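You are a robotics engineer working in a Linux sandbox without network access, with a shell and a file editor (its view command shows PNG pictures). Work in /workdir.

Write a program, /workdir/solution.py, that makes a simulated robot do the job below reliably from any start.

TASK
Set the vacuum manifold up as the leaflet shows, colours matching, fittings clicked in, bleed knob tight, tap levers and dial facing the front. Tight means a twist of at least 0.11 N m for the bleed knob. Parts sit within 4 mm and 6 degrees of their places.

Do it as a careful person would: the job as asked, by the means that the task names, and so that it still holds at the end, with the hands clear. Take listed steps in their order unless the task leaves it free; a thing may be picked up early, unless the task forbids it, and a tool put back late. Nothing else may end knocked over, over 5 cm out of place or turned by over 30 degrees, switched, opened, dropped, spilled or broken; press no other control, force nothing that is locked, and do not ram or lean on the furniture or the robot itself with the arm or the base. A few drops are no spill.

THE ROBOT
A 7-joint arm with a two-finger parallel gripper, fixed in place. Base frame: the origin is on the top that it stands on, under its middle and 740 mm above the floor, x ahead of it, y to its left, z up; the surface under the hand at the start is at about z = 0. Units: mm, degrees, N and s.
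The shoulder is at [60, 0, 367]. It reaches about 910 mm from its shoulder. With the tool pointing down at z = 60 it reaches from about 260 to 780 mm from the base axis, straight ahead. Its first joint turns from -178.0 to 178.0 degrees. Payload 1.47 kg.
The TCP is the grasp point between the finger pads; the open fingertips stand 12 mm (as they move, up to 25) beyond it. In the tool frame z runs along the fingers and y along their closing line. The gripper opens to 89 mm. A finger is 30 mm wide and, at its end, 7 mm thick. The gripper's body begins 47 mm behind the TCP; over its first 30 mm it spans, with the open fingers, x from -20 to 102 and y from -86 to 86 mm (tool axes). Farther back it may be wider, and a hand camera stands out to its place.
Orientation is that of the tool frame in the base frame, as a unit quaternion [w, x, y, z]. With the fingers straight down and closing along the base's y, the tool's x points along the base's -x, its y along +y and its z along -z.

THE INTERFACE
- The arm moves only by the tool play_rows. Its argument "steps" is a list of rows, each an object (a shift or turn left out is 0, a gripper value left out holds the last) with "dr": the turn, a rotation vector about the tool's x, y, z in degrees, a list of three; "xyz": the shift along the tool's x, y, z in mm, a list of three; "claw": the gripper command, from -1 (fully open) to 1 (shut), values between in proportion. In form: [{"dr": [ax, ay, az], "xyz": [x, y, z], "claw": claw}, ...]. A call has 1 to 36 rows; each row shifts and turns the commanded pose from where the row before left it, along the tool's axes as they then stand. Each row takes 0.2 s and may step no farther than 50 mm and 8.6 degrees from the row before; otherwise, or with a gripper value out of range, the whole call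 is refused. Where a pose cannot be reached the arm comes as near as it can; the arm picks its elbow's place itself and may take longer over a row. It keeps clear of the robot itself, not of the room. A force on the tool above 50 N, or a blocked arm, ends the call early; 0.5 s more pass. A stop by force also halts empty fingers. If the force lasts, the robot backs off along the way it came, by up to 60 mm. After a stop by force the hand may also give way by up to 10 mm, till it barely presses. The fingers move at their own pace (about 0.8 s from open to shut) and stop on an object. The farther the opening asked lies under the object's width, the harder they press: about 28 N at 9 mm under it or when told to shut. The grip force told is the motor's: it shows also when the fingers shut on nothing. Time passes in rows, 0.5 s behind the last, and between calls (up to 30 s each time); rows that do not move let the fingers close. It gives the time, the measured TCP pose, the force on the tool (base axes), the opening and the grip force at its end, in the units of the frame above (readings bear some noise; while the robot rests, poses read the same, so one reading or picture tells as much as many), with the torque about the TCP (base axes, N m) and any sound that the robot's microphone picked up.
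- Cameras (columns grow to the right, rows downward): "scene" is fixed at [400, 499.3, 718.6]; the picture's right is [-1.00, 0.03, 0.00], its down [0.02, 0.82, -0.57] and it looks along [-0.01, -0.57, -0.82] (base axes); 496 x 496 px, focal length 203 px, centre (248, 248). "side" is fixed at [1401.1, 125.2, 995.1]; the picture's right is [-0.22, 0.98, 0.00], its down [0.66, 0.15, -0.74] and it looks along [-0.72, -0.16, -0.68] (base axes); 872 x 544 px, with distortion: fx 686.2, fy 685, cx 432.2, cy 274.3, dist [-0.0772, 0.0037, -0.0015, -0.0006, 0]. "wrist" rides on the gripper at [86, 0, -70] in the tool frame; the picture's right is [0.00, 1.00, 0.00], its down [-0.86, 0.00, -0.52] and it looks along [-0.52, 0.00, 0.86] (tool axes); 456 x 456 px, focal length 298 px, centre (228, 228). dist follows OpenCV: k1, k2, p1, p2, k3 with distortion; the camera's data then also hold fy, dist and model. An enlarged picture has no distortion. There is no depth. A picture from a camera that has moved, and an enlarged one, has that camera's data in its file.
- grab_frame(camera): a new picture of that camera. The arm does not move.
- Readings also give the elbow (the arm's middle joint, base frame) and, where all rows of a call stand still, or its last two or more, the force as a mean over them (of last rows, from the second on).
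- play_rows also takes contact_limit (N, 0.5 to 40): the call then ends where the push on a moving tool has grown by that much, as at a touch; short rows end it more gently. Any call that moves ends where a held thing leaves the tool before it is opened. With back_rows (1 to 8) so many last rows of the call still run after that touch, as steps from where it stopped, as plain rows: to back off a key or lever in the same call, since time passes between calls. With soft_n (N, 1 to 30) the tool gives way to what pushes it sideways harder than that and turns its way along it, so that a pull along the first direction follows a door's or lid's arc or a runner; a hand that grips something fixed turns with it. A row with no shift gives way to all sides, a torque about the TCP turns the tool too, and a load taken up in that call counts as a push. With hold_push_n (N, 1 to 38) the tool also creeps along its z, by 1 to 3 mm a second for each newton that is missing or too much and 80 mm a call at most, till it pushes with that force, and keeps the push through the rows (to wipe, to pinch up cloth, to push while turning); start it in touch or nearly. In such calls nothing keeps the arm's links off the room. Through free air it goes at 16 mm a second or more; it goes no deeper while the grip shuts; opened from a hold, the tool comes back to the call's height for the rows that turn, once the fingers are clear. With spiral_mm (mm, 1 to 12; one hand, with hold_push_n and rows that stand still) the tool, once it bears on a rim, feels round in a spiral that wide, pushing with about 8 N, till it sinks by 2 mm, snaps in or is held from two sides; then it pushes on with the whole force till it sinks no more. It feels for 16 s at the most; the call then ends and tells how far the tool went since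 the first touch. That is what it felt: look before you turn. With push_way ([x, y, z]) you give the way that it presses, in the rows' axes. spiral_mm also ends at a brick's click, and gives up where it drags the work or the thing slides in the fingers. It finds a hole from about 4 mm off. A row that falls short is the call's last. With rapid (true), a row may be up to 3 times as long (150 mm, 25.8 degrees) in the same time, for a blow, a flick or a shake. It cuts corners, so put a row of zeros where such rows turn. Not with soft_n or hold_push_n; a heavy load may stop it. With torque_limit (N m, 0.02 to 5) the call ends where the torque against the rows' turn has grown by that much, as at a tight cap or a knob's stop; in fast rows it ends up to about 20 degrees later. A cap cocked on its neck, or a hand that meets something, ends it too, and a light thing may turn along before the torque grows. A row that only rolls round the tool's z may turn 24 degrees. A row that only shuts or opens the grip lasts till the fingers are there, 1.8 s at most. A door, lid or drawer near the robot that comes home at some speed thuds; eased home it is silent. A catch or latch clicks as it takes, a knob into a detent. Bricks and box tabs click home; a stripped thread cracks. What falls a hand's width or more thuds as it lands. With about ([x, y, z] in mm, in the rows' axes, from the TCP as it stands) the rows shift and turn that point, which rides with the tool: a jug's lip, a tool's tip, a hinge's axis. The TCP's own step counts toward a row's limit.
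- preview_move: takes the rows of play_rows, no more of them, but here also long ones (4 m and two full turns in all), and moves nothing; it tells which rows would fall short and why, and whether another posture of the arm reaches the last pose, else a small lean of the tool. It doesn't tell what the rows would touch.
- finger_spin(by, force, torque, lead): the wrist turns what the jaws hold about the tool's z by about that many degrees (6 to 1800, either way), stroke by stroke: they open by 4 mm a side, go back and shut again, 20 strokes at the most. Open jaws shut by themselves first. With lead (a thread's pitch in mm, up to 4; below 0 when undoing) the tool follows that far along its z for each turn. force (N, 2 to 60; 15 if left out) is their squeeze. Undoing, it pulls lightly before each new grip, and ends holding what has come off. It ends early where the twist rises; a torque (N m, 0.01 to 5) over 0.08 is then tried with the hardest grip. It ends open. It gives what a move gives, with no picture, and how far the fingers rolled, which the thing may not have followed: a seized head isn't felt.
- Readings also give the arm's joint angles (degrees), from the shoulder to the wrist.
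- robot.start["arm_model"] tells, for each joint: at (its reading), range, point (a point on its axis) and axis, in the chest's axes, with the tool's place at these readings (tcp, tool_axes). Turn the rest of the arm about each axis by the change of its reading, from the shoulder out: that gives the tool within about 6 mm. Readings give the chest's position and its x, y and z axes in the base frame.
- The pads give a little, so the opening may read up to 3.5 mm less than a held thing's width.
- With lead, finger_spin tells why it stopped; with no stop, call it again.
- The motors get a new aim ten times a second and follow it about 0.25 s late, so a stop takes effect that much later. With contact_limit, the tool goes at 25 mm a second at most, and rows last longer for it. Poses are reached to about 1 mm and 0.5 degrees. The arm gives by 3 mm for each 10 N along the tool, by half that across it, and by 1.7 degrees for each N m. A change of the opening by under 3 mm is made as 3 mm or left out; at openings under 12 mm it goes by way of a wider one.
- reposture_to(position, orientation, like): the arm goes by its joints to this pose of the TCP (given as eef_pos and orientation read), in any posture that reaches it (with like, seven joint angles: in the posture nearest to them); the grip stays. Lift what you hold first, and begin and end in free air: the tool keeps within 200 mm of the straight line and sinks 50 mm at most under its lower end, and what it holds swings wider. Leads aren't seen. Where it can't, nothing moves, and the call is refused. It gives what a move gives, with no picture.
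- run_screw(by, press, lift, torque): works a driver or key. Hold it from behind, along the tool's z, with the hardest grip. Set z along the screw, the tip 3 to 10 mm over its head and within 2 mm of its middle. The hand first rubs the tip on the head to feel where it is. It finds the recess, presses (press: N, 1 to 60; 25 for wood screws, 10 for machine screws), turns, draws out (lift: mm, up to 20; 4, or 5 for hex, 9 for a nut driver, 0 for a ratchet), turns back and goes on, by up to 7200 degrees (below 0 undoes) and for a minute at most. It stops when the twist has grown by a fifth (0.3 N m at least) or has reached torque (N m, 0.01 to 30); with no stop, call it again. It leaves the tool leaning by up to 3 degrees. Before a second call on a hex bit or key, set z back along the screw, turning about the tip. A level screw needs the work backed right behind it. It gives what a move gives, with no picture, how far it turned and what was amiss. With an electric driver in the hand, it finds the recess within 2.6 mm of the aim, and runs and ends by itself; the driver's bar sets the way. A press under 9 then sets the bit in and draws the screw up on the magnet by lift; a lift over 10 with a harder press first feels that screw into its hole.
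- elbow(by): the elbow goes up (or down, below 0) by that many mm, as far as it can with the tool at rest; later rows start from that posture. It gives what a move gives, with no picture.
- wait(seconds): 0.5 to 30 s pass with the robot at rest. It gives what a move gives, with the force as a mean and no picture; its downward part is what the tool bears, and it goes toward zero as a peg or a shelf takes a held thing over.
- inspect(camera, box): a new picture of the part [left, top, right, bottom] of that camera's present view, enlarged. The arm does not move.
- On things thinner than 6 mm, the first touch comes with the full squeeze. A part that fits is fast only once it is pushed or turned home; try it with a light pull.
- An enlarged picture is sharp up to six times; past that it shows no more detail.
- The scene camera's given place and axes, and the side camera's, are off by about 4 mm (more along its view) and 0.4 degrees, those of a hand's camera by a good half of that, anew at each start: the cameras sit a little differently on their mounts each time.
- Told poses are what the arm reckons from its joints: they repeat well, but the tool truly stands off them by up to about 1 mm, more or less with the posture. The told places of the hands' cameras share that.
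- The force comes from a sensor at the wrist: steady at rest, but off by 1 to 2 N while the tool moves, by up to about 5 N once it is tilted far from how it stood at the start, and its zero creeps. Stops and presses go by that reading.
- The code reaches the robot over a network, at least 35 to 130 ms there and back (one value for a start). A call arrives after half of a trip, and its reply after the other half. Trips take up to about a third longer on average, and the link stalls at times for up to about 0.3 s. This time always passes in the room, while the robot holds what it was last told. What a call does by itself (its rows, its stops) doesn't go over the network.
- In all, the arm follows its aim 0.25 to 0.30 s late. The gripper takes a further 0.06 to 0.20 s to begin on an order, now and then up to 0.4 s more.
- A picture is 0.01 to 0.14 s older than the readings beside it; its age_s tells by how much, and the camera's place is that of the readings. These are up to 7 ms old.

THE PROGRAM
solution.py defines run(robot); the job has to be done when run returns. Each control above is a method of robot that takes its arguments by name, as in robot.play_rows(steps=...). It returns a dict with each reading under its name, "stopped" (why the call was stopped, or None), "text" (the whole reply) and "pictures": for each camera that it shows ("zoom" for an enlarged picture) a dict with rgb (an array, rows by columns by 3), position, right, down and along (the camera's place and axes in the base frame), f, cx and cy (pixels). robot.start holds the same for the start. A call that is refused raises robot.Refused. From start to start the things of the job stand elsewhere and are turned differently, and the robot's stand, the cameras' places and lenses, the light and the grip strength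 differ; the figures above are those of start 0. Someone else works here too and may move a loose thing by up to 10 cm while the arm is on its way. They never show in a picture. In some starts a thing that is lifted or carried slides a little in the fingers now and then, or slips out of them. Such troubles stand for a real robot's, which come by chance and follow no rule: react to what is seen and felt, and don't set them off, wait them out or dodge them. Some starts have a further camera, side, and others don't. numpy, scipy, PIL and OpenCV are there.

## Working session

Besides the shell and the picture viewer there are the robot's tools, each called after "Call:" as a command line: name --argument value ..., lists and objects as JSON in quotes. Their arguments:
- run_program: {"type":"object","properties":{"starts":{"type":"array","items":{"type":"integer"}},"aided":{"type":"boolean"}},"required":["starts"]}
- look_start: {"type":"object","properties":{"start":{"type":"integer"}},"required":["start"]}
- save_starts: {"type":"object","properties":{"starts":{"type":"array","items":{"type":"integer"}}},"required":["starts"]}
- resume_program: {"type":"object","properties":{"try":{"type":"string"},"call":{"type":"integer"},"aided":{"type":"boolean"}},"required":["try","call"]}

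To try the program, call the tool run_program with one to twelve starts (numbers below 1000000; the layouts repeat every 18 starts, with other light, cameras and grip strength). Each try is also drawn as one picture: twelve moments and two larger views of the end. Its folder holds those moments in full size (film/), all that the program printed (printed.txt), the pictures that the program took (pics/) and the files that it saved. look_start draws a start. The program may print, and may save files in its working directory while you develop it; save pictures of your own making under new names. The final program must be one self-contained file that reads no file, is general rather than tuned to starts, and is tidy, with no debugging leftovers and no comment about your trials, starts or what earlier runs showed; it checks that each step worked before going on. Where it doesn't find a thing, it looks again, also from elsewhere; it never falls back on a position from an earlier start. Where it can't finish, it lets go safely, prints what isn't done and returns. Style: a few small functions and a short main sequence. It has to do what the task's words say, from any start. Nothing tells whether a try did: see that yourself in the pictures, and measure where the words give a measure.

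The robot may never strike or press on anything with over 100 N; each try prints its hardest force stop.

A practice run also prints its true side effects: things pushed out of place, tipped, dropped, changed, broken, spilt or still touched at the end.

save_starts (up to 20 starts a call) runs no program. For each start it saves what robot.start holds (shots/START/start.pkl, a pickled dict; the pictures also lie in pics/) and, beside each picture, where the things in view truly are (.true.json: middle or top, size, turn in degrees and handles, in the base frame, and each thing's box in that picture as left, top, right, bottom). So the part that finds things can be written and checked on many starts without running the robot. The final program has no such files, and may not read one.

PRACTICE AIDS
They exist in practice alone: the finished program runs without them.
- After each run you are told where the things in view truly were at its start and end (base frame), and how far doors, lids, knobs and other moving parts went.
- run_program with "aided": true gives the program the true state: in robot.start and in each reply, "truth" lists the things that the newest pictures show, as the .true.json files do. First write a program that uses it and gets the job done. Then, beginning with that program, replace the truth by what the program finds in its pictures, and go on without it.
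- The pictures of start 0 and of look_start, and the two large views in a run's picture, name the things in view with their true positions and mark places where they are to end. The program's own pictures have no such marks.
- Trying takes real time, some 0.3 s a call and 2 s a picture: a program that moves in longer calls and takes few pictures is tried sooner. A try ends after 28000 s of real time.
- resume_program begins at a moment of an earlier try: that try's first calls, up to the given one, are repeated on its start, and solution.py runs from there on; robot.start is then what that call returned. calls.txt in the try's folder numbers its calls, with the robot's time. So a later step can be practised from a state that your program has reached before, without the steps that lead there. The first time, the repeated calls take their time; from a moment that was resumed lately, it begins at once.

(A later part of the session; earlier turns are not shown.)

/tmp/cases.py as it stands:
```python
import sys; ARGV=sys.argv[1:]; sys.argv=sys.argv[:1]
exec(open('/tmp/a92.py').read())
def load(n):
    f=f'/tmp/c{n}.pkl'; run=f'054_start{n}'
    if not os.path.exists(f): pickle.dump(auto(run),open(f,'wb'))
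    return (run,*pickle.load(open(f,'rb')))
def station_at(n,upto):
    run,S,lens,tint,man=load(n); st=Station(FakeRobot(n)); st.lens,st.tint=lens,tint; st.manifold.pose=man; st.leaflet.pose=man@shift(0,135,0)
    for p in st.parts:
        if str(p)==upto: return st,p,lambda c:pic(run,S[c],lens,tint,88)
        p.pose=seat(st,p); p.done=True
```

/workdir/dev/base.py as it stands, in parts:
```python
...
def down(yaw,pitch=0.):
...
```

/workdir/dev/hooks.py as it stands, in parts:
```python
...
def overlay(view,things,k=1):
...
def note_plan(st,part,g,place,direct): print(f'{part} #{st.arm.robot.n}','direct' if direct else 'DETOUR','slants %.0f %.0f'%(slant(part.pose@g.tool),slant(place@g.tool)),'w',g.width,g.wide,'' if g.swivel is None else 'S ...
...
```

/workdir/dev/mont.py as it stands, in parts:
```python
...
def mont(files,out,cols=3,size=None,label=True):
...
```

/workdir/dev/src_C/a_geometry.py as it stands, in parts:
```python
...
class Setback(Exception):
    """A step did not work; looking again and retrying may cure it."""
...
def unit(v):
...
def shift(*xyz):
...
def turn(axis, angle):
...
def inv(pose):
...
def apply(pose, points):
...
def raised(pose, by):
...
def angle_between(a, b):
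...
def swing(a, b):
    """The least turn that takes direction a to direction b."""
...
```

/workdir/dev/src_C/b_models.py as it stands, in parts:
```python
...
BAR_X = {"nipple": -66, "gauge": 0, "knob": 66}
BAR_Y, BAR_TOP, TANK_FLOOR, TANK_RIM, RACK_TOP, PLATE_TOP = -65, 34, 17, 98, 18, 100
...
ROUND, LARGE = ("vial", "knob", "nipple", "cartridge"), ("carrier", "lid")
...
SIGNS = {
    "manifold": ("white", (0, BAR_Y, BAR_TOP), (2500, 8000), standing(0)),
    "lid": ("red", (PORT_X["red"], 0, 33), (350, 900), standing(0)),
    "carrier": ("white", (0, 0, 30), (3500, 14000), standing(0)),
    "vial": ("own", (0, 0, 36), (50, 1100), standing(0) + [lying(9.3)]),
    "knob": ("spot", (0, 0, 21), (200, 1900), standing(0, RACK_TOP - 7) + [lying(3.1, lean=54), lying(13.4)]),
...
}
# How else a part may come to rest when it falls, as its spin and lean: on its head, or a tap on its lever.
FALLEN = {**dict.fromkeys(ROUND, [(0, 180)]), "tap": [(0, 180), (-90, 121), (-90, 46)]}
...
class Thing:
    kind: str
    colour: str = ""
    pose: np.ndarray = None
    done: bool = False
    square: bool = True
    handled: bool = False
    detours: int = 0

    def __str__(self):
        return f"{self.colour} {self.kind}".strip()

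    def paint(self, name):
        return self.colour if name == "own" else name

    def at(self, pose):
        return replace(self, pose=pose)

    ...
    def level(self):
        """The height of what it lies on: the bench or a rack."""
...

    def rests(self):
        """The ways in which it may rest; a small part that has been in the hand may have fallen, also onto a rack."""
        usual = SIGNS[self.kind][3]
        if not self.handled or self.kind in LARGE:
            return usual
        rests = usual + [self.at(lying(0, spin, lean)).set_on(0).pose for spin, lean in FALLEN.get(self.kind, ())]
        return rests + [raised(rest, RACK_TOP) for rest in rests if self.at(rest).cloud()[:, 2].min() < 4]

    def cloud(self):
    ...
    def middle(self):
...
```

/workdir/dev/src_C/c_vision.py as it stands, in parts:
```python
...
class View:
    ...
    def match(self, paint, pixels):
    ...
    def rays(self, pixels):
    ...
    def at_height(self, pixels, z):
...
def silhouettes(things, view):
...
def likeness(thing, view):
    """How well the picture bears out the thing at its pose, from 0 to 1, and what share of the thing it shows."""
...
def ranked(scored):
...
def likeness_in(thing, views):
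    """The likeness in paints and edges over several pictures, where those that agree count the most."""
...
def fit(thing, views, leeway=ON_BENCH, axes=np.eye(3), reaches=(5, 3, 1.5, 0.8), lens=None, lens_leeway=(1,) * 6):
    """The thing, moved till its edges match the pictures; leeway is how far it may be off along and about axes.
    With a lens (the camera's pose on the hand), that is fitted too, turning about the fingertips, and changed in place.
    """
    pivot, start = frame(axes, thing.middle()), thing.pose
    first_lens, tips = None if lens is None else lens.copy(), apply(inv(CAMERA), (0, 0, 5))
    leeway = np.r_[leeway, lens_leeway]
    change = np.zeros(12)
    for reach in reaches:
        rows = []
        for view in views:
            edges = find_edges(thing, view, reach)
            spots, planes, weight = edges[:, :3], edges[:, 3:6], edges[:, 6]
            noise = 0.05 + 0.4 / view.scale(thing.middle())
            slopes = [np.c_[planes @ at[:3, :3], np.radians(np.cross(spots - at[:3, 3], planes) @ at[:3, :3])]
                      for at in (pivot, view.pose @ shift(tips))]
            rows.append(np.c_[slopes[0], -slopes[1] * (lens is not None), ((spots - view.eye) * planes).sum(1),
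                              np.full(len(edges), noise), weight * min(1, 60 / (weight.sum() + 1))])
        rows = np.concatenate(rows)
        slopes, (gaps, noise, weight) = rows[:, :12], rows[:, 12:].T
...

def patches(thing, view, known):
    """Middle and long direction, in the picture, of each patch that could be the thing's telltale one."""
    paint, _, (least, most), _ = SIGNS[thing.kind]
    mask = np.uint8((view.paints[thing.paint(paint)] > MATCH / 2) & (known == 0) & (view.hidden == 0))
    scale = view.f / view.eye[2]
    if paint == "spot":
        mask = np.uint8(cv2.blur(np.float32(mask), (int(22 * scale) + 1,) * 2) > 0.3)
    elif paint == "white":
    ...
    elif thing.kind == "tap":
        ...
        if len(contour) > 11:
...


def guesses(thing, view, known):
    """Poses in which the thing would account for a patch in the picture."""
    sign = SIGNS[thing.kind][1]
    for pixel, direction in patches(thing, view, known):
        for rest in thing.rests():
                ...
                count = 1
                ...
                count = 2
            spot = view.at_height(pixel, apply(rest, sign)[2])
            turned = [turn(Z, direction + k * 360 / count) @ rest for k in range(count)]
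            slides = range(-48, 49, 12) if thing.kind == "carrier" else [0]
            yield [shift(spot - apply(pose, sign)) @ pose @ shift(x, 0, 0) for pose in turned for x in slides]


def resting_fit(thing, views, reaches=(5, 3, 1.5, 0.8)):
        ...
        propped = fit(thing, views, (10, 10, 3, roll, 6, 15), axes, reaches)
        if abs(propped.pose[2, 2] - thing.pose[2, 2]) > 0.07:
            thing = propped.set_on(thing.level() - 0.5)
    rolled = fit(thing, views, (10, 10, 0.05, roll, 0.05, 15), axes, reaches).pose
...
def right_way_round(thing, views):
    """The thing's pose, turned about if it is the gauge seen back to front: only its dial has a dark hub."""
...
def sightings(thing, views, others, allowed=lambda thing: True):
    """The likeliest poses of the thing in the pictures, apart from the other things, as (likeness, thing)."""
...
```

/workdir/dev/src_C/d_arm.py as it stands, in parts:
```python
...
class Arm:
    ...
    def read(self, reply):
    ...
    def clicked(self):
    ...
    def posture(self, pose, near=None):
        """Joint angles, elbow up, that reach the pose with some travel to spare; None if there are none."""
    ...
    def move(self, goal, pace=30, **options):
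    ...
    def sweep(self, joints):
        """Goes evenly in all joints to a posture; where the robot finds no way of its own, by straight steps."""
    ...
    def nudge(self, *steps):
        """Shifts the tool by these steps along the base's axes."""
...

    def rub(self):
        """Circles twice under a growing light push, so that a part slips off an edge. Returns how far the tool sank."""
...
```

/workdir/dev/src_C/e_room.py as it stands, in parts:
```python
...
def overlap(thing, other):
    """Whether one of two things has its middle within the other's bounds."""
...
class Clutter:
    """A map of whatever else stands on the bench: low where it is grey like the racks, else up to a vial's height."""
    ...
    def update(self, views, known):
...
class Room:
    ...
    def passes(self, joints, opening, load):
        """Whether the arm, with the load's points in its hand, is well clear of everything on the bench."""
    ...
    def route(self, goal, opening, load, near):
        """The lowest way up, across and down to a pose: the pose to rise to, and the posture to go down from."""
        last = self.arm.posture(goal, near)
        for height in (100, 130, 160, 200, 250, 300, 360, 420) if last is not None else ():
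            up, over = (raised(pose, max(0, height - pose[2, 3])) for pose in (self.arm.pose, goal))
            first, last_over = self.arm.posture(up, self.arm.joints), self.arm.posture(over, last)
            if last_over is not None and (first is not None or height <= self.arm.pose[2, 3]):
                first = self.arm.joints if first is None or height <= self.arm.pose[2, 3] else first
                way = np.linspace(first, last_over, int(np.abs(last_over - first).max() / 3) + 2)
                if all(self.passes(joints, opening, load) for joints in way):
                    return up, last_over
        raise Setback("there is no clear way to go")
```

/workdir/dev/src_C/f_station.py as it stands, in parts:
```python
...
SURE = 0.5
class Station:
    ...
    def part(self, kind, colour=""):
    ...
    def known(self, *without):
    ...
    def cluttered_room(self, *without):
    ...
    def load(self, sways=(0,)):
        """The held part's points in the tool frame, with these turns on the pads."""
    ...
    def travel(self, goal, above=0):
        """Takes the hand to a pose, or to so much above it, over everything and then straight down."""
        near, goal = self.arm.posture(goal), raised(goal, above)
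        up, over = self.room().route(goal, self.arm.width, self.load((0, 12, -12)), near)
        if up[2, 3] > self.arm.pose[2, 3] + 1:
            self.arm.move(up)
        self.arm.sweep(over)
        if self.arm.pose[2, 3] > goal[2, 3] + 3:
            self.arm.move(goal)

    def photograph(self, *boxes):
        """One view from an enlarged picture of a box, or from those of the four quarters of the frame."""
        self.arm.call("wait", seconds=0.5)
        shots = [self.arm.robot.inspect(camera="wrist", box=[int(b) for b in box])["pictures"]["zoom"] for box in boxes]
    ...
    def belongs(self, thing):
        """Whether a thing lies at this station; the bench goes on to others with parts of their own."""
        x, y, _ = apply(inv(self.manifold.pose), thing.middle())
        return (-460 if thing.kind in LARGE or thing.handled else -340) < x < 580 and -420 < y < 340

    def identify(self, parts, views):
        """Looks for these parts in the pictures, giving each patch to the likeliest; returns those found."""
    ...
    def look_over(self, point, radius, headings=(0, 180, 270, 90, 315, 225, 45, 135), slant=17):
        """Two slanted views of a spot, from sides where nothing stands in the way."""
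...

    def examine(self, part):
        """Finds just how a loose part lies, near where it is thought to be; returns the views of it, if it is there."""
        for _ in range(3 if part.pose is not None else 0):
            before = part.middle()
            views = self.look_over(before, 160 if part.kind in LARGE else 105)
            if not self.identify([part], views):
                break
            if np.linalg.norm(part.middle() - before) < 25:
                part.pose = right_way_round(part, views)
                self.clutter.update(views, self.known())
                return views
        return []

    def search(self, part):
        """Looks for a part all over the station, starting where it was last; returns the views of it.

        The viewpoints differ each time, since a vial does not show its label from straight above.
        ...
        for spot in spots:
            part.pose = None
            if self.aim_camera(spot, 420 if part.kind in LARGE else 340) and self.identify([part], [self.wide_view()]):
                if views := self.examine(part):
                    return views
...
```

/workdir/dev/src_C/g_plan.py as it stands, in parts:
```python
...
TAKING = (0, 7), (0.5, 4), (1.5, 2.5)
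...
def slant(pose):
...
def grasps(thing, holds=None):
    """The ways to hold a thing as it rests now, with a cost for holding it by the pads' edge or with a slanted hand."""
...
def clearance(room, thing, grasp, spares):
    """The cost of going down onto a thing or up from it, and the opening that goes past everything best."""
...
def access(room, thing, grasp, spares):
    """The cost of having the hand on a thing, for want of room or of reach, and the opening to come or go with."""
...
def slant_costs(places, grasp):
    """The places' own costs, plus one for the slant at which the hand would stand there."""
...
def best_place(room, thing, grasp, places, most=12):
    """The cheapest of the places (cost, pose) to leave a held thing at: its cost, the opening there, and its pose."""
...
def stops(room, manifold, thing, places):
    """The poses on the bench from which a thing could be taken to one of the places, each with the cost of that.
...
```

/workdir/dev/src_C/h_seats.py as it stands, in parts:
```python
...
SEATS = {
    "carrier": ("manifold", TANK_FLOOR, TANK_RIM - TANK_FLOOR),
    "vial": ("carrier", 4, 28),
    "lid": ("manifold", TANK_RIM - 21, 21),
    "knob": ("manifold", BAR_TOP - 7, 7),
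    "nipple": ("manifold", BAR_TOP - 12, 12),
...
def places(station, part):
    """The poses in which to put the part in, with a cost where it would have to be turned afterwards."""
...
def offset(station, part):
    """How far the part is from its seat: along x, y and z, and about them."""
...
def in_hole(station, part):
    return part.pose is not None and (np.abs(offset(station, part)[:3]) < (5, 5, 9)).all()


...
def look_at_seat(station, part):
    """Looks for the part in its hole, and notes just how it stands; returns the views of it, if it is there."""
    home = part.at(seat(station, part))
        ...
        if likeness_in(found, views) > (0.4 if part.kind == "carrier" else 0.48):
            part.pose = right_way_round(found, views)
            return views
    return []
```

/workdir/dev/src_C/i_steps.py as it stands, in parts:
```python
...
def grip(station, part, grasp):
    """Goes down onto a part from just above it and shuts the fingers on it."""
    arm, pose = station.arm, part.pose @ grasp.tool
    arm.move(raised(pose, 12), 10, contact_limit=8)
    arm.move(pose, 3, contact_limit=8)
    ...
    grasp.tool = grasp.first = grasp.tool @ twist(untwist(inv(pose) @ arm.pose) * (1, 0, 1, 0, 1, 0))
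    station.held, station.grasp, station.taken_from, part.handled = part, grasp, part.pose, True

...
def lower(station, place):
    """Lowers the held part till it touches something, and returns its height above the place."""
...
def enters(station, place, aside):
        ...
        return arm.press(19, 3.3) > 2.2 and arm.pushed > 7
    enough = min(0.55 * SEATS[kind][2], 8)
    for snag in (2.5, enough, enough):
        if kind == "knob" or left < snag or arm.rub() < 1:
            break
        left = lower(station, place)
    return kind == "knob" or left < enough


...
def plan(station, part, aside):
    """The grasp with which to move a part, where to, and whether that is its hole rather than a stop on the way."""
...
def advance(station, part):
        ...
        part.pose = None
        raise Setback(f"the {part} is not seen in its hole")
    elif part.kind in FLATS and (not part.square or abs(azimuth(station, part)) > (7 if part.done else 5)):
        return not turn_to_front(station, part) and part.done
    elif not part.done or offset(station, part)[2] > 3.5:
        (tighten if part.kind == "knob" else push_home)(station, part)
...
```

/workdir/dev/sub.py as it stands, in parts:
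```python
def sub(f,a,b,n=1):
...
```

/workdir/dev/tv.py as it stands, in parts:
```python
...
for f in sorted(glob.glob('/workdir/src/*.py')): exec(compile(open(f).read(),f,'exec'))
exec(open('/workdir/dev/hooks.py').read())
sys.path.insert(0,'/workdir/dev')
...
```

```bash
cd /workdir; python3 - <<'E'
exec(open('dev/sub.py').read())
sub('b_models.py','''# How else a part may come to rest''','''# The knob's dark head merges with a rack that it lies against; then its brass stem tells.
STEM = "yellow", (0, 0, 9), (60, 300)
# How else a part may come to rest''')
sub('c_vision.py','''def patches(thing, view, known):
    """Middle and long direction, in the picture, of each patch that could be the thing's telltale one."""
    paint, _, (least, most), _ = SIGNS[thing.kind]
''','''def patches(thing, view, known, sign):
    """Middle and long direction, in the picture, of each patch that could be the thing's telltale one."""
    paint, _, (least, most) = sign
''')
sub('c_vision.py','''def guesses(thing, view, known):
    """Poses in which the thing would account for a patch in the picture."""
    sign = SIGNS[thing.kind][1]
    for pixel, direction in patches(thing, view, known):''','''def guesses(thing, view, known, sign):
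    """Poses in which the thing would account for a patch in the picture."""
    for pixel, direction in patches(thing, view, known, sign):''')
sub('c_vision.py','spot = view.at_height(pixel, apply(rest, sign)[2])','spot = view.at_height(pixel, apply(rest, sign[1])[2])')
sub('c_vision.py','yield [shift(spot - apply(pose, sign)) @','yield [shift(spot - apply(pose, sign[1])) @')
sub('c_vision.py','''    for view in views:
        for poses in guesses(thing, view, silhouettes(others, view)):''','''    for view, sign in itertools.product(views, thing.signs()):
        for poses in guesses(thing, view, silhouettes(others, view), sign):''')
sub('b_models.py','''    def rests(self):''','''    def signs(self):
        return [SIGNS[self.kind][:3]] + [STEM] * (self.kind == "knob")

    def rests(self):''')
open('src/c_vision.py','a').write('''

def directions(count):
    """So many directions, spread evenly over the sphere."""
    return [apply(turn(Z, 137.5 * k), (np.sqrt(1 - z * z), 0, z)) for k, z in enumerate(np.linspace(.99, -.99, count))]


def meeting_points(thing, views, others, sign):
    """The points where lines of sight to the thing's telltale patch meet, from two pictures."""
    paint, _, (least, most) = sign
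    sights = [[view.rays(pixel) for pixel, _ in
               patches(thing, view, silhouettes(others, view), (paint, None, (least / 2, 6 * most)))] for view in views]
    for first, second in itertools.product(*sights):
        ranges = np.linalg.lstsq(np.c_[first, -second], views[1].eye - views[0].eye, rcond=None)[0]
        ends = views[0].eye + ranges[0] * first, views[1].eye + ranges[1] * second
        if ranges.min() > 40 and np.linalg.norm(ends[0] - ends[1]) < 12 and ends[0][2] > -10:
            yield np.mean(ends, axis=0)


def stray_sightings(thing, views, others):
    """Like sightings, for a small part that may lie anyhow and on anything, and from just two pictures."""
    sign, found = thing.signs()[-1], []
    spins = [turn(Z, angle) for angle in range(0, 360, 360 if thing.kind in ROUND else 45)]
    for point in meeting_points(thing, views, others, sign):
        options = [thing.at(shift(point) @ swing(Z, axis) @ spin @ shift(-np.array(sign[1])))
                   for axis in directions(120) for spin in spins]
        for _, option in ranked((sum(likeness(o, view)[0] for view in views), o) for o in options)[:5]:
            for reaches in ((8, 5, 3), (3, 1.5, 0.8)):
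                option = fit(option, views, (10, 10, 10, 15, 15, 0.1 if thing.kind in ROUND else 15),
                             option.pose[:3, :3], reaches)
            found.append((min(likeness_in(option, [view]) for view in views), option))
    return ranked(found)
''')
E
cat > /tmp/t2.py <<'E'
exec(open('/tmp/cases.py').read())
ims=[]
for n,name,pairs in ((96,'knob',((406,413),(419,424),(424,429),(398,402))),(102,'knob',((420,424),(430,434))),(87,'nipple',((630,636),(642,647))),(93,'yellow cartridge',((1287,1294),(1320,1326),(1335,1338)))):
    st,k,P=station_at(n,name); k.handled=True
    for a,b in pairs:
        vs=[P(a),P(b)]; t0=time.time()
        u=sightings(k,vs,st.known(k),st.belongs); t1=time.time()
        r=stray_sightings(k,vs,[t for t in st.known(k) if t in st.parts and t.kind not in (*LARGE,'vial')])
        D=lambda r:[(round(float(s),2),*apply(inv(st.manifold.pose),t.pose[:3,3]).round().astype(int).tolist(),round(float(angle_between(t.pose[:3,2],Z)))) for s,t in r[:3]]
        print(n,a,b,'usual %.1fs'%(t1-t0),D(u),'\n      stray %.1fs'%(time.time()-t1),len(r),D(r))
        for v in vs: ims.append(cv2.resize(overlay(v,[t for s,t in r[:1]]),(260,260),interpolation=cv2.INTER_AREA))
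mont(ims,'/tmp/m.png',6,None)
E
rm -f /tmp/m.png; OMP_NUM_THREADS=1 python3 -u /tmp/t2.py
```

```text
96 406 413 usual 3.7s [(0.8, 161, -150, 13, 90), (0.53, 183, -66, 0, 0), (0.52, 164, -148, 30, 86)] 
      stray 0.3s 5 [(0.81, 161, -150, 12, 92), (0.8, 161, -150, 12, 92), (0.77, 161, -150, 11, 90)]
96 419 424 usual 7.7s [(0.84, 161, -150, 13, 91), (0.84, 161, -150, 13, 90), (0.6, 191, 57, 3, 54)] 
      stray 1.0s 10 [(0.84, 161, -150, 13, 91), (0.84, 161, -150, 13, 91), (0.84, 161, -150, 13, 91)]
96 424 429 usual 8.1s [(0.81, 161, -150, 13, 89), (0.75, 158, -144, 33, 94), (0.61, 182, -139, 3, 54)] 
      stray 0.6s 5 [(0.6, 235, -12, 47, 170), (0.6, 237, -11, 44, 160), (0.59, 236, -13, 47, 168)]
96 398 402 usual 0.5s [(0.63, 174, -25, 0, 0), (0.61, 168, -27, 11, 0), (0.48, 200, -18, 3, 54)] 
      stray 0.6s 5 [(0.33, 42, -37, 35, 152), (0.33, 33, -46, 28, 111), (0.31, 35, -42, 44, 164)]
102 420 424 usual 0.0s [] 
      stray 1.9s 20 [(0.84, 62, -59, 43, 105), (0.84, 62, -59, 43, 105), (0.84, 62, -59, 43, 105)]
102 430 434 usual 0.5s [(0.59, 171, -35, 19, 28), (0.58, 168, -24, 11, 0), (0.58, 174, -22, 0, 0)] 
      stray 1.3s 15 [(0.91, 63, -60, 45, 105), (0.91, 63, -60, 45, 105), (0.91, 63, -60, 45, 105)]
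lens [-3.05 -1.55 -0.5   0.01 -0.   -0.21] manifold [351.4  331.91   0.  ] 0.841377075086386
87 630 636 usual 0.0s [] 
      stray 0.4s 5 [(0.73, -59, -56, 43, 90), (0.73, -59, -56, 43, 89), (0.71, -59, -56, 43, 90)]
87 642 647 usual 0.0s [] 
      stray 0.7s 10 [(0.89, -59, -55, 38, 88), (0.89, -59, -55, 38, 88), (0.89, -59, -55, 38, 88)]
lens [ 0.82 -1.99 -2.77  0.14  0.06 -0.27] manifold [401.48 282.56   0.01] 0.8592474851637188
93 1287 1294 usual 0.0s [] 
      stray 0.7s 5 [(0.69, -38, 0, 144, 8), (0.69, -38, 0, 144, 8), (0.55, -41, 12, 233, 172)]
93 1320 1326 usual 0.0s [] 
      stray 0.8s 5 [(0.72, -37, 0, 144, 12), (0.72, -37, 0, 144, 12), (0.49, -43, 18, 233, 168)]
93 1335 1338 usual 0.0s [] 
      stray 0.9s 5 [(0.42, -8, -15, 96, 60), (0.38, -5, -11, 94, 61), (0.37, -2, 4, 103, 63)]
```

View /tmp/m.png

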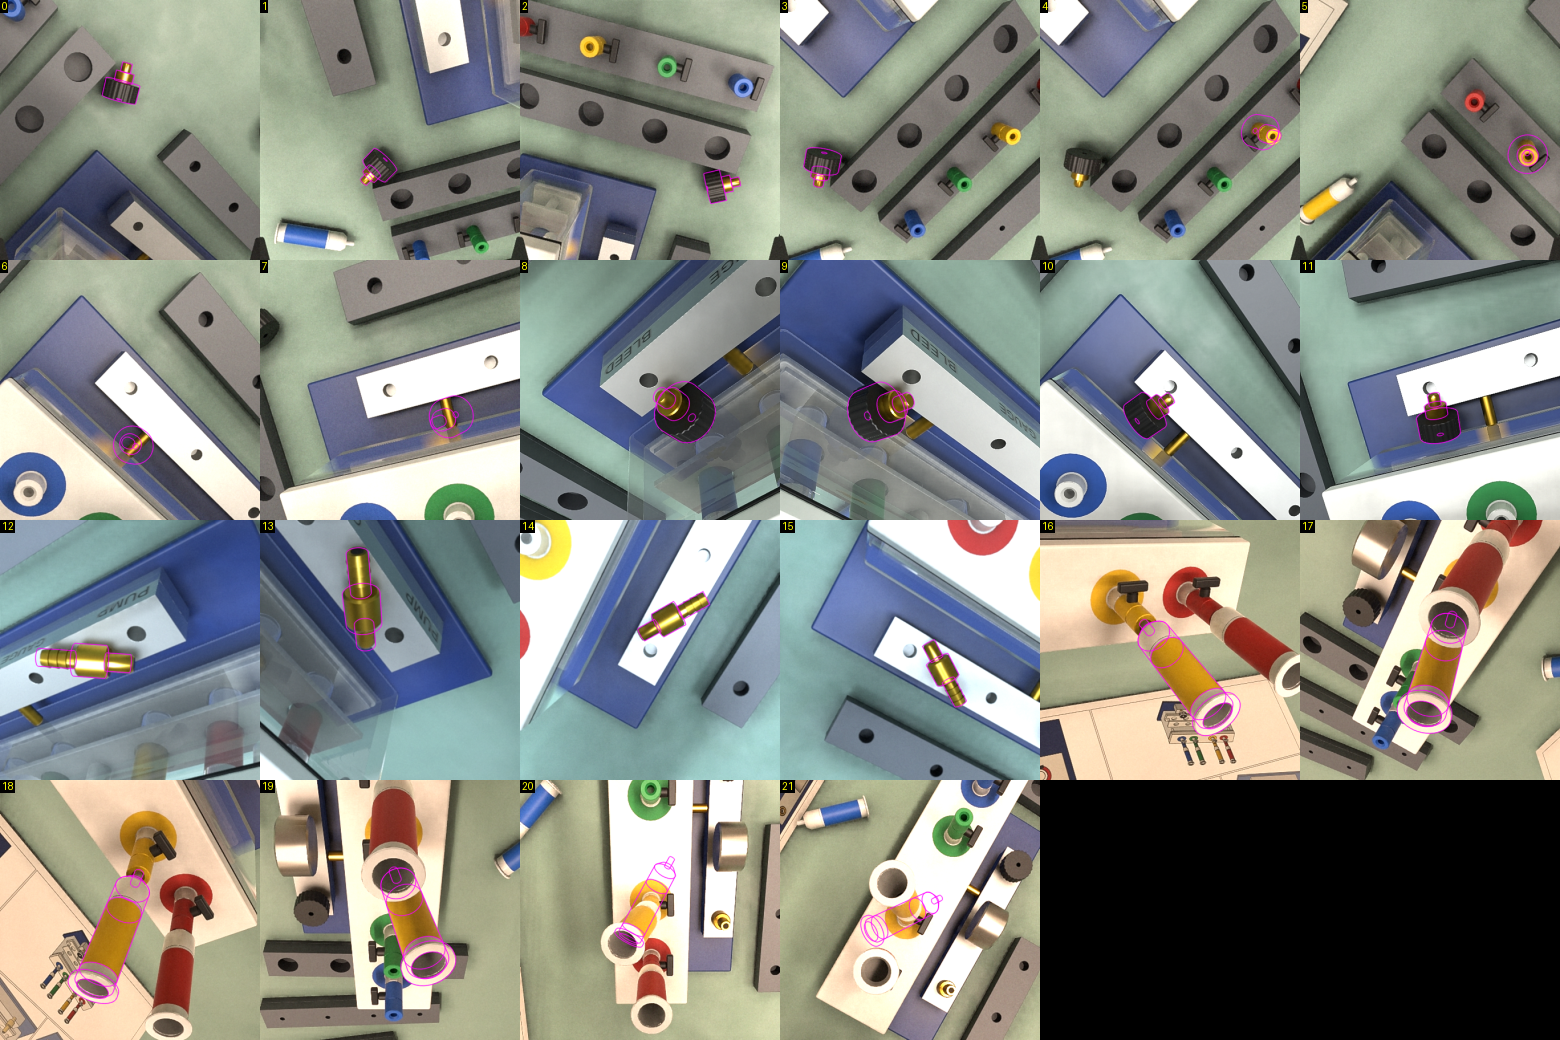

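```bash
cd /workdir; python3 - <<'E'
import glob,re,collections,numpy as np
D=collections.defaultdict(list)
for f in glob.glob('runs/04[0-6]*/printed.txt'):
    for l in open(f):
        m=re.match(r'(?:\w+ )?(\w+) #\d+ (direct|DETOUR).* lik ([\d.]+)',l)
        if m: D[m[1]].append((float(m[3]),f[5:17]))
for k,v in D.items(): v.sort(); print(k,len(v),'median',v[len(v)//2][0],[x for x in v[:9]])
# cartridge lean at 'seen' before push, and outcome
out=[]
for f in glob.glob('runs/04[0-6]*/printed.txt'):
    L=open(f).read().split('\n'); cur=''
    for i,l in enumerate(L):
        m=re.match(r'(?:\w+ )?(\w+) #\d+ (direct|DETOUR)',l)
        if m: cur=m[1]
        if l.startswith('    seen'): last=l
        if 'pushed to' in l:
            v=[float(x) for x in re.search(r'\[(.*?)\]',last)[1].split()]; out.append((cur,round(np.hypot(v[3],v[4]),1),v[2],l.split()[-1]))
for k in ('cartridge','tap','nipple','gauge'):
    o=sorted([x[1:] for x in out if x[0]==k],reverse=True); print(k,len(o),o[:10],'silent',[x for x in o if x[2]!='SNAP'])
E
```

```text
carrier 43 median 0.8 [(0.62, '041_start10/'), (0.68, '040_start9/p'), (0.69, '042_start58/'), (0.71, '041_start3/p'), (0.71, '041_start4/p'), (0.74, '040_start2/p'), (0.75, '041_start17/'), (0.75, '042_start64/'), (0.75, '045_start71/')]
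vial 149 median 0.89 [(0.64, '041_start17/'), (0.71, '040_start9/p'), (0.74, '040_start9/p'), (0.74, '041_start10/'), (0.75, '040_start9/p'), (0.75, '045_start68/'), (0.76, '040_start9/p'), (0.76, '041_start17/'), (0.8, '040_start14/')]
lid 38 median 0.92 [(0.78, '040_start9/p'), (0.84, '045_start72/'), (0.86, '041_start10/'), (0.86, '045_start72/'), (0.87, '041_start12/'), (0.87, '041_start12/'), (0.87, '045_start72/'), (0.91, '040_start1/p'), (0.91, '041_start1/p')]
knob 33 median 0.86 [(0.75, '040_start9/p'), (0.8, '040_start11/'), (0.8, '042_start65/'), (0.82, '040_start8/p'), (0.82, '041_start12/'), (0.83, '042_start61/'), (0.83, '042_start62/'), (0.83, '045_start71/'), (0.84, '040_start5/p')]
nipple 52 median 0.9 [(0.83, '040_start9/p'), (0.85, '040_start9/p'), (0.85, '041_start10/'), (0.85, '045_start69/'), (0.87, '040_start14/'), (0.87, '041_start10/'), (0.87, '041_start4/p'), (0.87, '042_start62/'), (0.87, '042_start63/')]
gauge 49 median 0.83 [(0.6, '041_start12/'), (0.77, '042_start58/'), (0.78, '041_start1/p'), (0.78, '042_start64/'), (0.78, '042_start64/'), (0.79, '040_start1/p'), (0.79, '041_start4/p'), (0.79, '042_start64/'), (0.8, '040_start9/p')]
tap 158 median 0.84 [(0.53, '041_start17/'), (0.53, '041_start17/'), (0.54, '041_start17/'), (0.54, '041_start17/'), (0.54, '041_start17/'), (0.55, '041_start17/'), (0.55, '041_start17/'), (0.56, '041_start17/'), (0.56, '041_start17/')]
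cartridge 179 median 0.91 [(0.61, '041_start10/'), (0.65, '041_start10/'), (0.8, '040_start9/p'), (0.81, '040_start9/p'), (0.82, '040_start9/p'), (0.82, '040_start9/p'), (0.82, '041_start10/'), (0.83, '045_start68/'), (0.84, '041_start12/')]
cartridge 104 [(np.float64(4.3), 4.3, 'SNAP'), (np.float64(4.1), 4.2, 'SNAP'), (np.float64(4.0), 4.3, 'SNAP'), (np.float64(4.0), 4.2, 'SNAP'), (np.float64(3.7), 3.4, 'SNAP'), (np.float64(3.5), 4.4, 'SNAP'), (np.float64(3.3), 4.2, 'SNAP'), (np.float64(3.3), 4.1, 'SNAP'), (np.float64(3.2), 4.6, 'SNAP'), (np.float64(3.0), 4.7, 'SNAP')] silent []
tap 119 [(np.float64(5.6), 3.5, 'SNAP'), (np.float64(1.6), 1.7, 'SNAP'), (np.float64(1.6), 1.0, 'SNAP'), (np.float64(1.5), 2.0, 'SNAP'), (np.float64(1.5), 1.5, 'SNAP'), (np.float64(1.5), 1.5, 'SNAP'), (np.float64(1.4), 1.5, 'SNAP'), (np.float64(1.4), 1.2, 'SNAP'), (np.float64(1.4), 1.1, 'SNAP'), (np.float64(1.3), 1.7, 'SNAP')] silent []
nipple 32 [(np.float64(2.1), 0.7, 'SNAP'), (np.float64(1.7), 0.6, 'SNAP'), (np.float64(1.6), 1.0, 'SNAP'), (np.float64(1.1), 3.2, 'SNAP'), (np.float64(1.1), 0.9, 'SNAP'), (np.float64(1.1), 0.8, 'SNAP'), (np.float64(1.1), 0.4, 'SNAP'), (np.float64(1.0), 0.6, 'SNAP'), (np.float64(0.9), 1.2, 'SNAP'), (np.float64(0.9), 0.9, 'SNAP')] silent [(np.float64(0.8), 3.7, 'SILENT')]
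gauge 29 [(np.float64(4.2), 2.4, 'SNAP'), (np.float64(3.1), 1.4, 'SNAP'), (np.float64(2.9), 1.1, 'SNAP'), (np.float64(2.4), 1.4, 'SNAP'), (np.float64(2.2), 0.9, 'SNAP'), (np.float64(2.0), 1.3, 'SNAP'), (np.float64(1.9), 0.2, 'SNAP'), (np.float64(1.8), 1.2, 'SNAP'), (np.float64(1.8), 0.9, 'SNAP'), (np.float64(1.7), 1.0, 'SNAP')] silent []
```

```bash
cd /workdir; python3 - <<'E'
exec(open('dev/sub.py').read())
# free fit
sub('c_vision.py','''def stray_sightings(''','''def free_fit(thing, views, reaches=(3, 1.5, 0.8)):
    return fit(thing, views, (10, 10, 10, 15, 15, 0.1 if thing.kind in ROUND else 15), thing.pose[:3, :3], reaches)


def stray_sightings(''')
sub('c_vision.py','''            for reaches in ((8, 5, 3), (3, 1.5, 0.8)):
                option = fit(option, views, (10, 10, 10, 15, 15, 0.1 if thing.kind in ROUND else 15),
                             option.pose[:3, :3], reaches)
''','''            option = free_fit(free_fit(option, views, (8, 5, 3)), views)
''')
sub('c_vision.py','''        if abs(propped.pose[2, 2] - thing.pose[2, 2]) > 0.07:
''','''        if abs(propped.pose[2, 2] - thing.pose[2, 2]) > 0.07 and thing.cloud()[:, 2].min() < thing.level() + 4:
''')
# route from the actual posture
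sub('e_room.py','''            up, over = (raised(pose, max(0, height - pose[2, 3])) for pose in (self.arm.pose, goal))
            first, last_over = self.arm.posture(up, self.arm.joints), self.arm.posture(over, last)
            if last_over is not None and (first is not None or height <= self.arm.pose[2, 3]):
                first = self.arm.joints if first is None or height <= self.arm.pose[2, 3] else first
                way = np.linspace(first, last_over, int(np.abs(last_over - first).max() / 3) + 2)
                if all(self.passes(joints, opening, load) for joints in way):
                    return up, last_over
''','''            rise = height - self.arm.pose[2, 3]
            first = self.arm.posture(raised(self.arm.pose, rise), self.arm.joints) if rise > 4 else self.arm.joints
            over = self.arm.posture(raised(goal, max(0, height - goal[2, 3])), last)
            if first is not None and over is not None:
                way = np.linspace(first, over, int(np.abs(over - first).max() / 3) + 2)
                if all(self.passes(joints, opening, load) for joints in way):
                    return rise * (rise > 4), over
''')
sub('e_room.py','"""The lowest way up, across and down to a pose: the pose to rise to, and the posture to go down from."""',
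 '"""The lowest way up, across and down to a pose: how far to rise first, and the posture to go down from."""')
sub('f_station.py','''        """Takes the hand to a pose, or to so much above it, over everything and then straight down."""
        near, goal = self.arm.posture(goal), raised(goal, above)
        up, over = self.room().route(goal, self.arm.width, self.load((0, 12, -12)), near)
        if up[2, 3] > self.arm.pose[2, 3] + 1:
            self.arm.move(up)
        self.arm.sweep(over)
''','''        """Takes the hand to a pose, or to so much above it, over everything and then straight down.

        The way is checked anew after each rise, since the arm picks its own posture on the way up.
        """
        room, near, goal = self.room(), self.arm.posture(goal), raised(goal, above)
        for _ in range(10):
            rise, over = room.route(goal, self.arm.width, self.load((0, 12, -12)), near)
            if not rise:
                break
            self.arm.move(raised(self.arm.pose, rise))
        self.arm.sweep(over)
''')
# probe
sub('d_arm.py','''    def rub(self):''','''    def hemmed_in(self):
        """Pushes gently to and fro along the closing line, and tells whether that meets resistance both ways."""
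        line = unit(self.pose[:3, 1] * (1, 1, 0))
        self.nudge(3 * line)
        pose, force = self.pose, self.force
        self.nudge(-3 * line, -3 * line)
        went, resistance = (pose - self.pose)[:3, 3] @ line, (self.force - force) @ line
        self.nudge(3 * line)
        note_probe(went, resistance)
        return went < 4 and resistance > 2.5

    def rub(self):''')
sub('i_steps.py','''    enough = min(0.55 * SEATS[kind][2], 8)
    for snag in (2.5, enough, enough):
        if kind == "knob" or left < snag or arm.rub() < 1:
            break
        left = lower(station, place)
    return kind == "knob" or left < enough
''','''    if kind == "knob":
        return arm.hemmed_in() or arm.hemmed_in()
    enough = min(0.55 * SEATS[kind][2], 8)
    for snag in (2.5, enough, enough):
        if left < snag or arm.rub() < 1:
            break
        left = lower(station, place)
    return left < enough and (kind not in BAR_X or arm.clicked() or arm.hemmed_in())
''')
open('dev/hooks.py','a').write('''
def note_probe(went,res): print('    probe went %.1f dF %.1f'%(went,res))
def note_stray(st,part,score,found): print('    stray',part,'%.2f'%score,apply(inv(st.manifold.pose),found.pose[:3,3]).round(1),'lean %.0f'%angle_between(found.pose[:3,2],Z))
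''')
# station
sub('b_models.py','''    detours: int = 0
''','''    detours: int = 0
    searches: int = 0
''')
sub('f_station.py','''        return (-460 if thing.kind in LARGE or thing.handled else -340) < x < 580 and -420 < y < 340
''','''        unmistakable = thing.kind in LARGE or (thing.handled and thing.kind != "knob")
        return (-460 if unmistakable else -340) < x < 580 and -420 < y < 340
''')
sub('f_station.py','''    def examine(self, part):
        """Finds just how a loose part lies, near where it is thought to be; returns the views of it, if it is there."""
        for _ in range(3 if part.pose is not None else 0):
            before = part.middle()
            views = self.look_over(before, 160 if part.kind in LARGE else 105)
            if not self.identify([part], views):
                break
            if np.linalg.norm(part.middle() - before) < 25:
                part.pose = right_way_round(part, views)
                self.clutter.update(views, self.known())
                return views
        return []
''','''    def find_stray(self, part, views, rival=0):
        """Looks for a small part that has come to rest in some odd way, if that beats a rival likeness.

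        It is then measured from two more sides; all the views of it are returned.
        """
        small = [other for other in self.known(part) if other in self.parts and other.kind not in LARGE]
        in_sight = [other for other in small if not (other.kind == "vial" and other.done)]
        for score, found in stray_sightings(part, views, in_sight) if len(views) == 2 and part.kind not in LARGE else ():
            if score > max(0.6, rival + 0.08) and self.belongs(found) and not any(overlap(found, o) for o in small):
                part.pose = found.pose
                views = views + self.look_over(part.middle(), 60, (135, 45, 225, 315, 180, 0, 270, 90), 35)
                part.pose = right_way_round(free_fit(found, views), views)
                note_stray(self, part, score, part)
                return views
        return []

    def examine(self, part):
        """Finds just how a loose part lies, near where it is thought to be; returns the views of it, if it is there.

        A hole in a rack looks somewhat like the knob, so a poor likeness of that counts only after fruitless searches.
        """
        for _ in range(3 if part.pose is not None else 0):
            before = part.middle()
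            views = self.look_over(before, 160 if part.kind in LARGE else 105)
            score = likeness_in(part, views) if self.identify([part], views) else 0
            if score < 0.7 and (more := self.find_stray(part, views, score)):
                return more
            if score <= max(SURE, (0.68 - 0.05 * part.searches) * (part.kind == "knob")):
                break
            if np.linalg.norm(part.middle() - before) < 25:
                part.pose = right_way_round(part, views)
                self.clutter.update(views, self.known())
                return views
        return []
''')
sub('f_station.py','''        """Looks for a part all over the station, starting where it was last; returns the views of it.
''','''        """Looks for a part all over the station, from where it was last to the manifold's top; returns its views.
''')
sub('f_station.py','''        part.pose = None
        raise Setback(f"the {part} is nowhere to be seen")
''','''        for spot in apply(self.manifold.pose, [(-60, BAR_Y, 40), (60, BAR_Y, 40), (-60, 0, 130), (60, 0, 130)]):
            part.pose = None
            if part.handled and (views := self.find_stray(part, self.look_over(spot, 100, slant=25))):
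                return views
        part.searches += 1
        raise Setback(f"the {part} is nowhere to be seen")
''')
sub('h_seats.py','''    return part.pose is not None and (np.abs(offset(station, part)[:3]) < (5, 5, 9)).all()
''','''    """Whether the part stands in its hole; a loose cartridge that leans much cannot be pushed home."""
    lean = 6 if part.kind == "cartridge" and not part.done else 25
    return (part.pose is not None and (np.abs(offset(station, part)[:3]) < (5, 5, 9)).all()
            and angle_between(part.pose[:3, 2], Z) < lean)
''')
sub('h_seats.py','''    """Looks for the part in its hole, and notes just how it stands; returns the views of it, if it is there."""''',
'''    """Looks for the part in or beside its hole, and notes just how it stands; returns the views of it, if any."""''')
sub('h_seats.py','''            part.pose = right_way_round(found, views)
            return views
    return []
''','''            part.pose = right_way_round(found, views)
            return views
    return [] if part.done else station.find_stray(part, views)
''')
sub('i_steps.py','''        raise Setback(f"the {part} is not seen in its hole")
''','''        raise Setback(f"the {part} is not seen in its hole")
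    elif not in_hole(station, part):
        raise Setback(f"the {part} does not stand in its hole")
''')
E
grep -n "route(" -r dev/*.py src | head; cat dev/lint.py; cat dev/lib.py | head -30
```

```text
dev/final_A.py:932:    def route(self, goal, opening, load, near):
dev/final_A.py:995:        up, over = self.room().route(goal, self.arm.width, self.load((0, 12, -12)), near)
dev/final_B.py:932:    def route(self, goal, opening, load, near):
dev/final_B.py:995:        up, over = self.room().route(goal, self.arm.width, self.load((0, 12, -12)), near)
dev/final_C.py:944:    def route(self, goal, opening, load, near):
dev/final_C.py:1007:        up, over = self.room().route(goal, self.arm.width, self.load((0, 12, -12)), near)
dev/routes.py:5:    up,over=s.room().route(goal,s.arm.width,s.load((0,12,-12)),near)
src/f_station.py:55:            rise, over = room.route(goal, self.arm.width, self.load((0, 12, -12)), near)
src/e_room.py:117:    def route(self, goal, opening, load, near):
import ast,builtins,collections,re
s=open('/workdir/solution.py').read(); T=ast.parse(s)
# unused locals / args, unused globals, undefined names
for f in ast.walk(T):
    if isinstance(f,ast.FunctionDef):
        st={n.id for n in ast.walk(f) if isinstance(n,ast.Name) and isinstance(n.ctx,ast.Store)}|{a.arg for a in f.args.args}
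        ld={n.id for n in ast.walk(f) if isinstance(n,ast.Name) and isinstance(n.ctx,ast.Load)}
        if st-ld-{'_','self'}: print('unused in',f.name,st-ld-{'_','self'})
words=collections.Counter(re.findall(r'\w+',s))
defs=[n.name for n in ast.walk(T) if isinstance(n,(ast.FunctionDef,ast.ClassDef))]+[t.id for n in T.body if isinstance(n,ast.Assign) for x in n.targets for t in ast.walk(x) if isinstance(t,ast.Name)]
print('once only',[d for d in defs if words[d]<2])
allst={n.id for n in ast.walk(T) if isinstance(n,ast.Name) and isinstance(n.ctx,ast.Store)}|{a.arg for n in ast.walk(T) if isinstance(n,ast.arguments) for a in n.args+[x for x in(n.vararg,n.kwarg) if x]}|set(defs)|{(a.asname or a.name) for n in ast.walk(T) if isinstance(n,(ast.Import,ast.ImportFrom)) for a in n.names}|{n.name for n in ast.walk(T) if isinstance(n,ast.ExceptHandler)}
print('undefined',{n.id for n in ast.walk(T) if isinstance(n,ast.Name)}-allst-set(dir(builtins)))
at=collections.Counter(n.attr for n in ast.walk(T) if isinstance(n,ast.Attribute) and isinstance(n.ctx,ast.Load))
print('attrs never read',{n.attr for n in ast.walk(T) if isinstance(n,ast.Attribute) and isinstance(n.ctx,ast.Store)}-set(at))
print(len([1 for n in ast.walk(T) if isinstance(n,ast.FunctionDef)]),'functions; longest',sorted([(n.end_lineno-n.lineno+1,n.name) for n in ast.walk(T) if isinstance(n,ast.FunctionDef)])[-5:])
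__name__='lib'
for _f in ('reach','near'): exec(open(f'/workdir/dev/{_f}.py').read())
```

```bash
cd /workdir; python3 - <<'E'
exec(open('dev/sub.py').read())
sub('f_station.py','if score < 0.7 and (more','if score < (0.7 if part.handled else SURE) and (more')
sub('i_steps.py','''    arm, pose = station.arm, part.pose @ grasp.tool
    arm.move(raised(pose, 12)''','''    arm, pose, part.handled = station.arm, part.pose @ grasp.tool, True
    arm.move(raised(pose, 12)''')
sub('i_steps.py','station.held, station.grasp, station.taken_from, part.handled = part, grasp, part.pose, True','station.held, station.grasp, station.taken_from = part, grasp, part.pose')
E
cat > /tmp/t3.py <<'E'
exec(open('/tmp/cases.py').read())
for n,name,pairs in ((102,'knob',((420,424),(430,434))),(87,'nipple',((630,636),(642,647))),(93,'yellow cartridge',((1287,1294),)),(93,'yellow cartridge',((1320,1326),)),(96,'knob',((406,413),))):
    st,k,P=station_at(n,name); k.handled=True; st.clutter=Clutter(st.manifold.pose)
    vs=[P(c) for p in pairs for c in p]
    for v in vs[:2]: v.colour_blind=n!=96
    st.look_over=lambda *a,**kw: vs[2:]
    t0=time.time(); got=st.find_stray(k,vs[:2]); t1=time.time()
    print(n,len(got),'in hole',in_hole(st,k),'%.1fs'%(t1-t0))
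    g,place,direct=plan(st,k,False)
    if g is None: print('   NO PLAN %.1fs'%(time.time()-t1)); continue
    note_plan(type('S',(),dict(arm=type('A',(),dict(robot=type('R',(),dict(n=0)))),manifold=st.manifold)),k,g,place,direct); print('   tool in part',g.tool[:3,3].round(1),'%.1fs'%(time.time()-t1))
E
OMP_NUM_THREADS=1 python3 -u /tmp/t3.py
```

```text
    stray knob 0.88 [ 62.7 -59.6  43. ] lean 106
102 4 in hole False 1.7s
   NO PLAN 29.9s
    stray nipple 0.79 [-59.2 -54.6  41. ] lean 89
87 4 in hole False 0.6s
nipple #0 direct slants 60 29 w 9 23  lik 0.00 at [-39. -67.  41.]
   tool in part [-15.5  11.5  49.5] 1.9s
    stray yellow cartridge 0.78 [-37.9   0.1 143.6] lean 8
93 2 in hole False 1.1s
yellow cartridge #0 direct slants 6 6 w 17.4 31.4  lik 0.00 at [-39.   5. 179.]
   tool in part [ 1.1 -0.6 51.2] 2.4s
    stray yellow cartridge 0.78 [-37.3   0.  144.2] lean 12
93 2 in hole False 1.0s
yellow cartridge #0 direct slants 4 11 w 17.4 31.4  lik 0.00 at [-40.   7. 179.]
   tool in part [ 7.4 -9.9 49. ] 2.4s
    stray knob 0.81 [ 161.4 -150.1   12.4] lean 92
96 2 in hole False 0.5s
   NO PLAN 23.7s
```

```bash
cd /workdir; cat > /tmp/t4.py <<'E'
exec(open('/tmp/cases.py').read())
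st,k,P=station_at(96,'knob'); k.handled=True; st.clutter=Clutter(st.manifold.pose)
vs=[P(406),P(413)]
f=stray_sightings(k,vs,[])[0][1]; u=sightings(k,vs,st.known(k))[0][1]
for t in (f,u):
    k.pose=t.pose; room=st.cluttered_room(k); G=list(grasps(k)); print(t.pose.round(2),len(G),k.level())
    ok=[(c,g) for c,g in G if access(room,k,g,TAKING)[1]]; print('accessible',len(ok),sorted({round(slant(k.pose@g.tool)) for c,g in ok}))
    goals=places(st,k); print('placeable',[(round(c,1),round(slant(goals[0][1]@g.tool)),round(best_place(room,k,g,goals,30)[0],1)) for c,g in ok if np.isfinite(slant_costs(goals,g).min())][:30])
    S=list(stops(room,st.manifold,k,goals)); print('stops',len(S))
E
OMP_NUM_THREADS=1 python3 -u /tmp/t4.py
```

```text
[[   0.94   -0.26    0.23  525.2 ]
 [  -0.23    0.03    0.97 -267.78]
 [  -0.26   -0.96   -0.04   12.46]
 [   0.      0.      0.      1.  ]] 788 0
accessible 527 [0, 8, 10, 13, 15, 18, 20, 30, 31, 38, 39, 45, 46, 52, 53, 60, 61]
placeable []
stops 95
[[   0.      0.96    0.27  524.85]
 [   0.     -0.27    0.96 -267.28]
 [   1.     -0.     -0.     13.4 ]
 [   0.      0.      0.      1.  ]] 1172 0
accessible 745 [0, 8, 10, 13, 15, 18, 20, 23, 30, 31, 35, 38, 39, 41, 45, 46, 48, 52, 53, 54, 60, 61, 62]
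placeable []
stops 95
```

```bash
cd /workdir; cat >> /tmp/t4.py <<'E'
import collections
print(collections.Counter((round(slant(k.pose@g.tool)/10),round(slant(goals[0][1]@g.tool)/10),bool(access(room,k,g,TAKING)[1])) for c,g in G).most_common())
for c,g in G:
    if round(slant(goals[0][1]@g.tool))==60 and abs(g.tool[2,1])<.01:
        P_=k.pose@g.tool; print(P_[:3].round(2),clearance(room,k,g,TAKING),[room.arm.posture(raised(P_,r)) for r in (0,55,112)])
E
OMP_NUM_THREADS=1 python3 -u /tmp/t4.py | tail -32 | cut -c1-900
```

```text
 [  -0.86    0.26   -0.44 -253.25]
 [   0.49    0.17   -0.85   34.64]] (inf, None) [array([-10.33,  48.02,  -9.22, 101.48, -34.13,  45.11, 113.17]), array([-11.68,  40.32,  -7.2 , 103.91, -34.39,  50.11, 110.95]), array([-12.61,  33.26,  -5.59, 104.8 , -33.65,  55.79, 107.92])]
[[  -0.15   -0.95   -0.28  532.09]
 [  -0.86    0.26   -0.44 -254.11]
 [   0.49    0.17   -0.85   32.98]] (inf, None) [array([-10.38,  48.23,  -9.3 , 101.46, -34.18,  44.89, 113.2 ]), array([-11.74,  40.5 ,  -7.27, 103.94, -34.46,  49.88, 110.99]), array([-12.69,  33.41,  -5.64, 104.88, -33.73,  55.54, 107.97])]
[[  -0.31   -0.95    0.01  527.28]
 [  -0.81    0.26   -0.52 -245.59]
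 [   0.49   -0.17   -0.85   32.98]] (np.float64(0.0), 41.6) [array([ -4.03,  42.73, -18.88, 116.97, -57.15,  20.44, 145.06]), array([ -9.63,  32.88, -12.3 , 120.25, -57.11,  27.27, 140.42]), array([-12.87,  24.1 ,  -7.94, 122.4 , -53.02,  33.19, 133.56])]
[[  -0.31   -0.95    0.01  526.05]
 [  -0.81    0.26   -0.52 -250.04]
 [   0.49   -0.17   -0.85   32.98]] (np.float64(0.0), 41.6) [array([ -4.36,  42.83, -19.17, 116.93, -57.26,  20.04, 144.75]), array([-10.31,  32.92, -12.21, 120.18, -57.49,  27.04, 140.23]), array([-13.39,  24.15,  -8.03, 122.37, -53.22,  32.87, 133.24])]
[[  -0.31   -0.95    0.01  526.04]
 [  -0.81    0.26   -0.52 -249.63]
 [   0.49   -0.17   -0.85   33.66]] (np.float64(0.0), 41.6) [array([ -4.42,  42.68, -19.04, 117.  , -57.33,  20.16, 144.78]), array([-10.1 ,  32.81, -12.37, 120.26, -57.3 ,  27.04, 140.11]), array([-13.38,  24.03,  -7.97, 122.42, -53.16,  32.97, 133.19])]
[[  -0.31   -0.95    0.01  525.41]
 [  -0.81    0.26   -0.52 -251.25]
 [   0.49   -0.17   -0.85   34.64]] (np.float64(0.0), 41.6) [array([ -4.67,  42.51, -19.01, 117.08, -57.47,  20.15, 144.65]), array([-10.36,  32.65, -12.32, 120.33, -57.37,  27.02, 139.92]), array([-13.63,  23.88,  -7.93, 122.46, -53.17,  32.94, 132.97])]
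[[  -0.31   -0.95    0.01  525.43]
 [  -0.81    0.26   -0.52 -252.26]
 [   0.49   -0.17   -0.85   32.98]] (np.float64(0.0), 41.6) [array([ -4.74,  42.85, -19.09, 116.87, -57.55,  19.96, 144.74]), array([-10.54,  32.95, -12.29, 120.16, -57.6 ,  26.88, 140.09]), array([-13.65,  24.17,  -8.07, 122.36, -53.31,  32.71, 133.07])]
[[  -0.08   -0.92   -0.39  536.7 ]
 [  -0.88    0.25   -0.41 -251.13]
 [   0.48    0.31   -0.82   35.26]] (inf, None) [array([-10.88,  52.58,  -7.4 ,  92.18, -29.7 ,  56.41, 105.62]), array([-11.52,  45.31,  -6.21,  94.66, -30.02,  60.9 , 103.75]), array([-12.02,  38.71,  -5.14,  95.47, -29.86,  66.26, 101.32])]
[[  -0.08   -0.92   -0.39  536.08]
 [  -0.88    0.25   -0.41 -253.36]
 [   0.48    0.31   -0.82   35.26]] (inf, None) [array([-11.09,  52.59,  -7.44,  92.19, -29.79,  56.31, 105.48]), array([-11.73,  45.32,  -6.24,  94.67, -30.11,  60.79, 103.61]), array([-12.24,  38.71,  -5.16,  95.48, -29.95,  66.14, 101.17])]
[[  -0.38   -0.92    0.12  523.01]
 [  -0.79    0.25   -0.55 -247.34]
 [   0.48   -0.31   -0.82   35.26]] (np.float64(0.5), 35.6) [None, array([ -9.97,  31.24, -14.05, 123.51, -75.34,  21.77, 160.03]), array([-14.48,  21.71,  -8.49, 126.79, -68.06,  26.83, 149.56])]
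[[  -0.38   -0.92    0.12  522.39]
 [  -0.79    0.25   -0.55 -249.56]
 [   0.48   -0.31   -0.82   35.26]] (np.float64(0.5), 35.6) [None, array([-10.38,  31.26, -13.94, 123.44, -75.62,  21.67, 160.  ]), array([-14.75,  21.74,  -8.55, 126.75, -68.2 ,  26.65, 149.44])]
```

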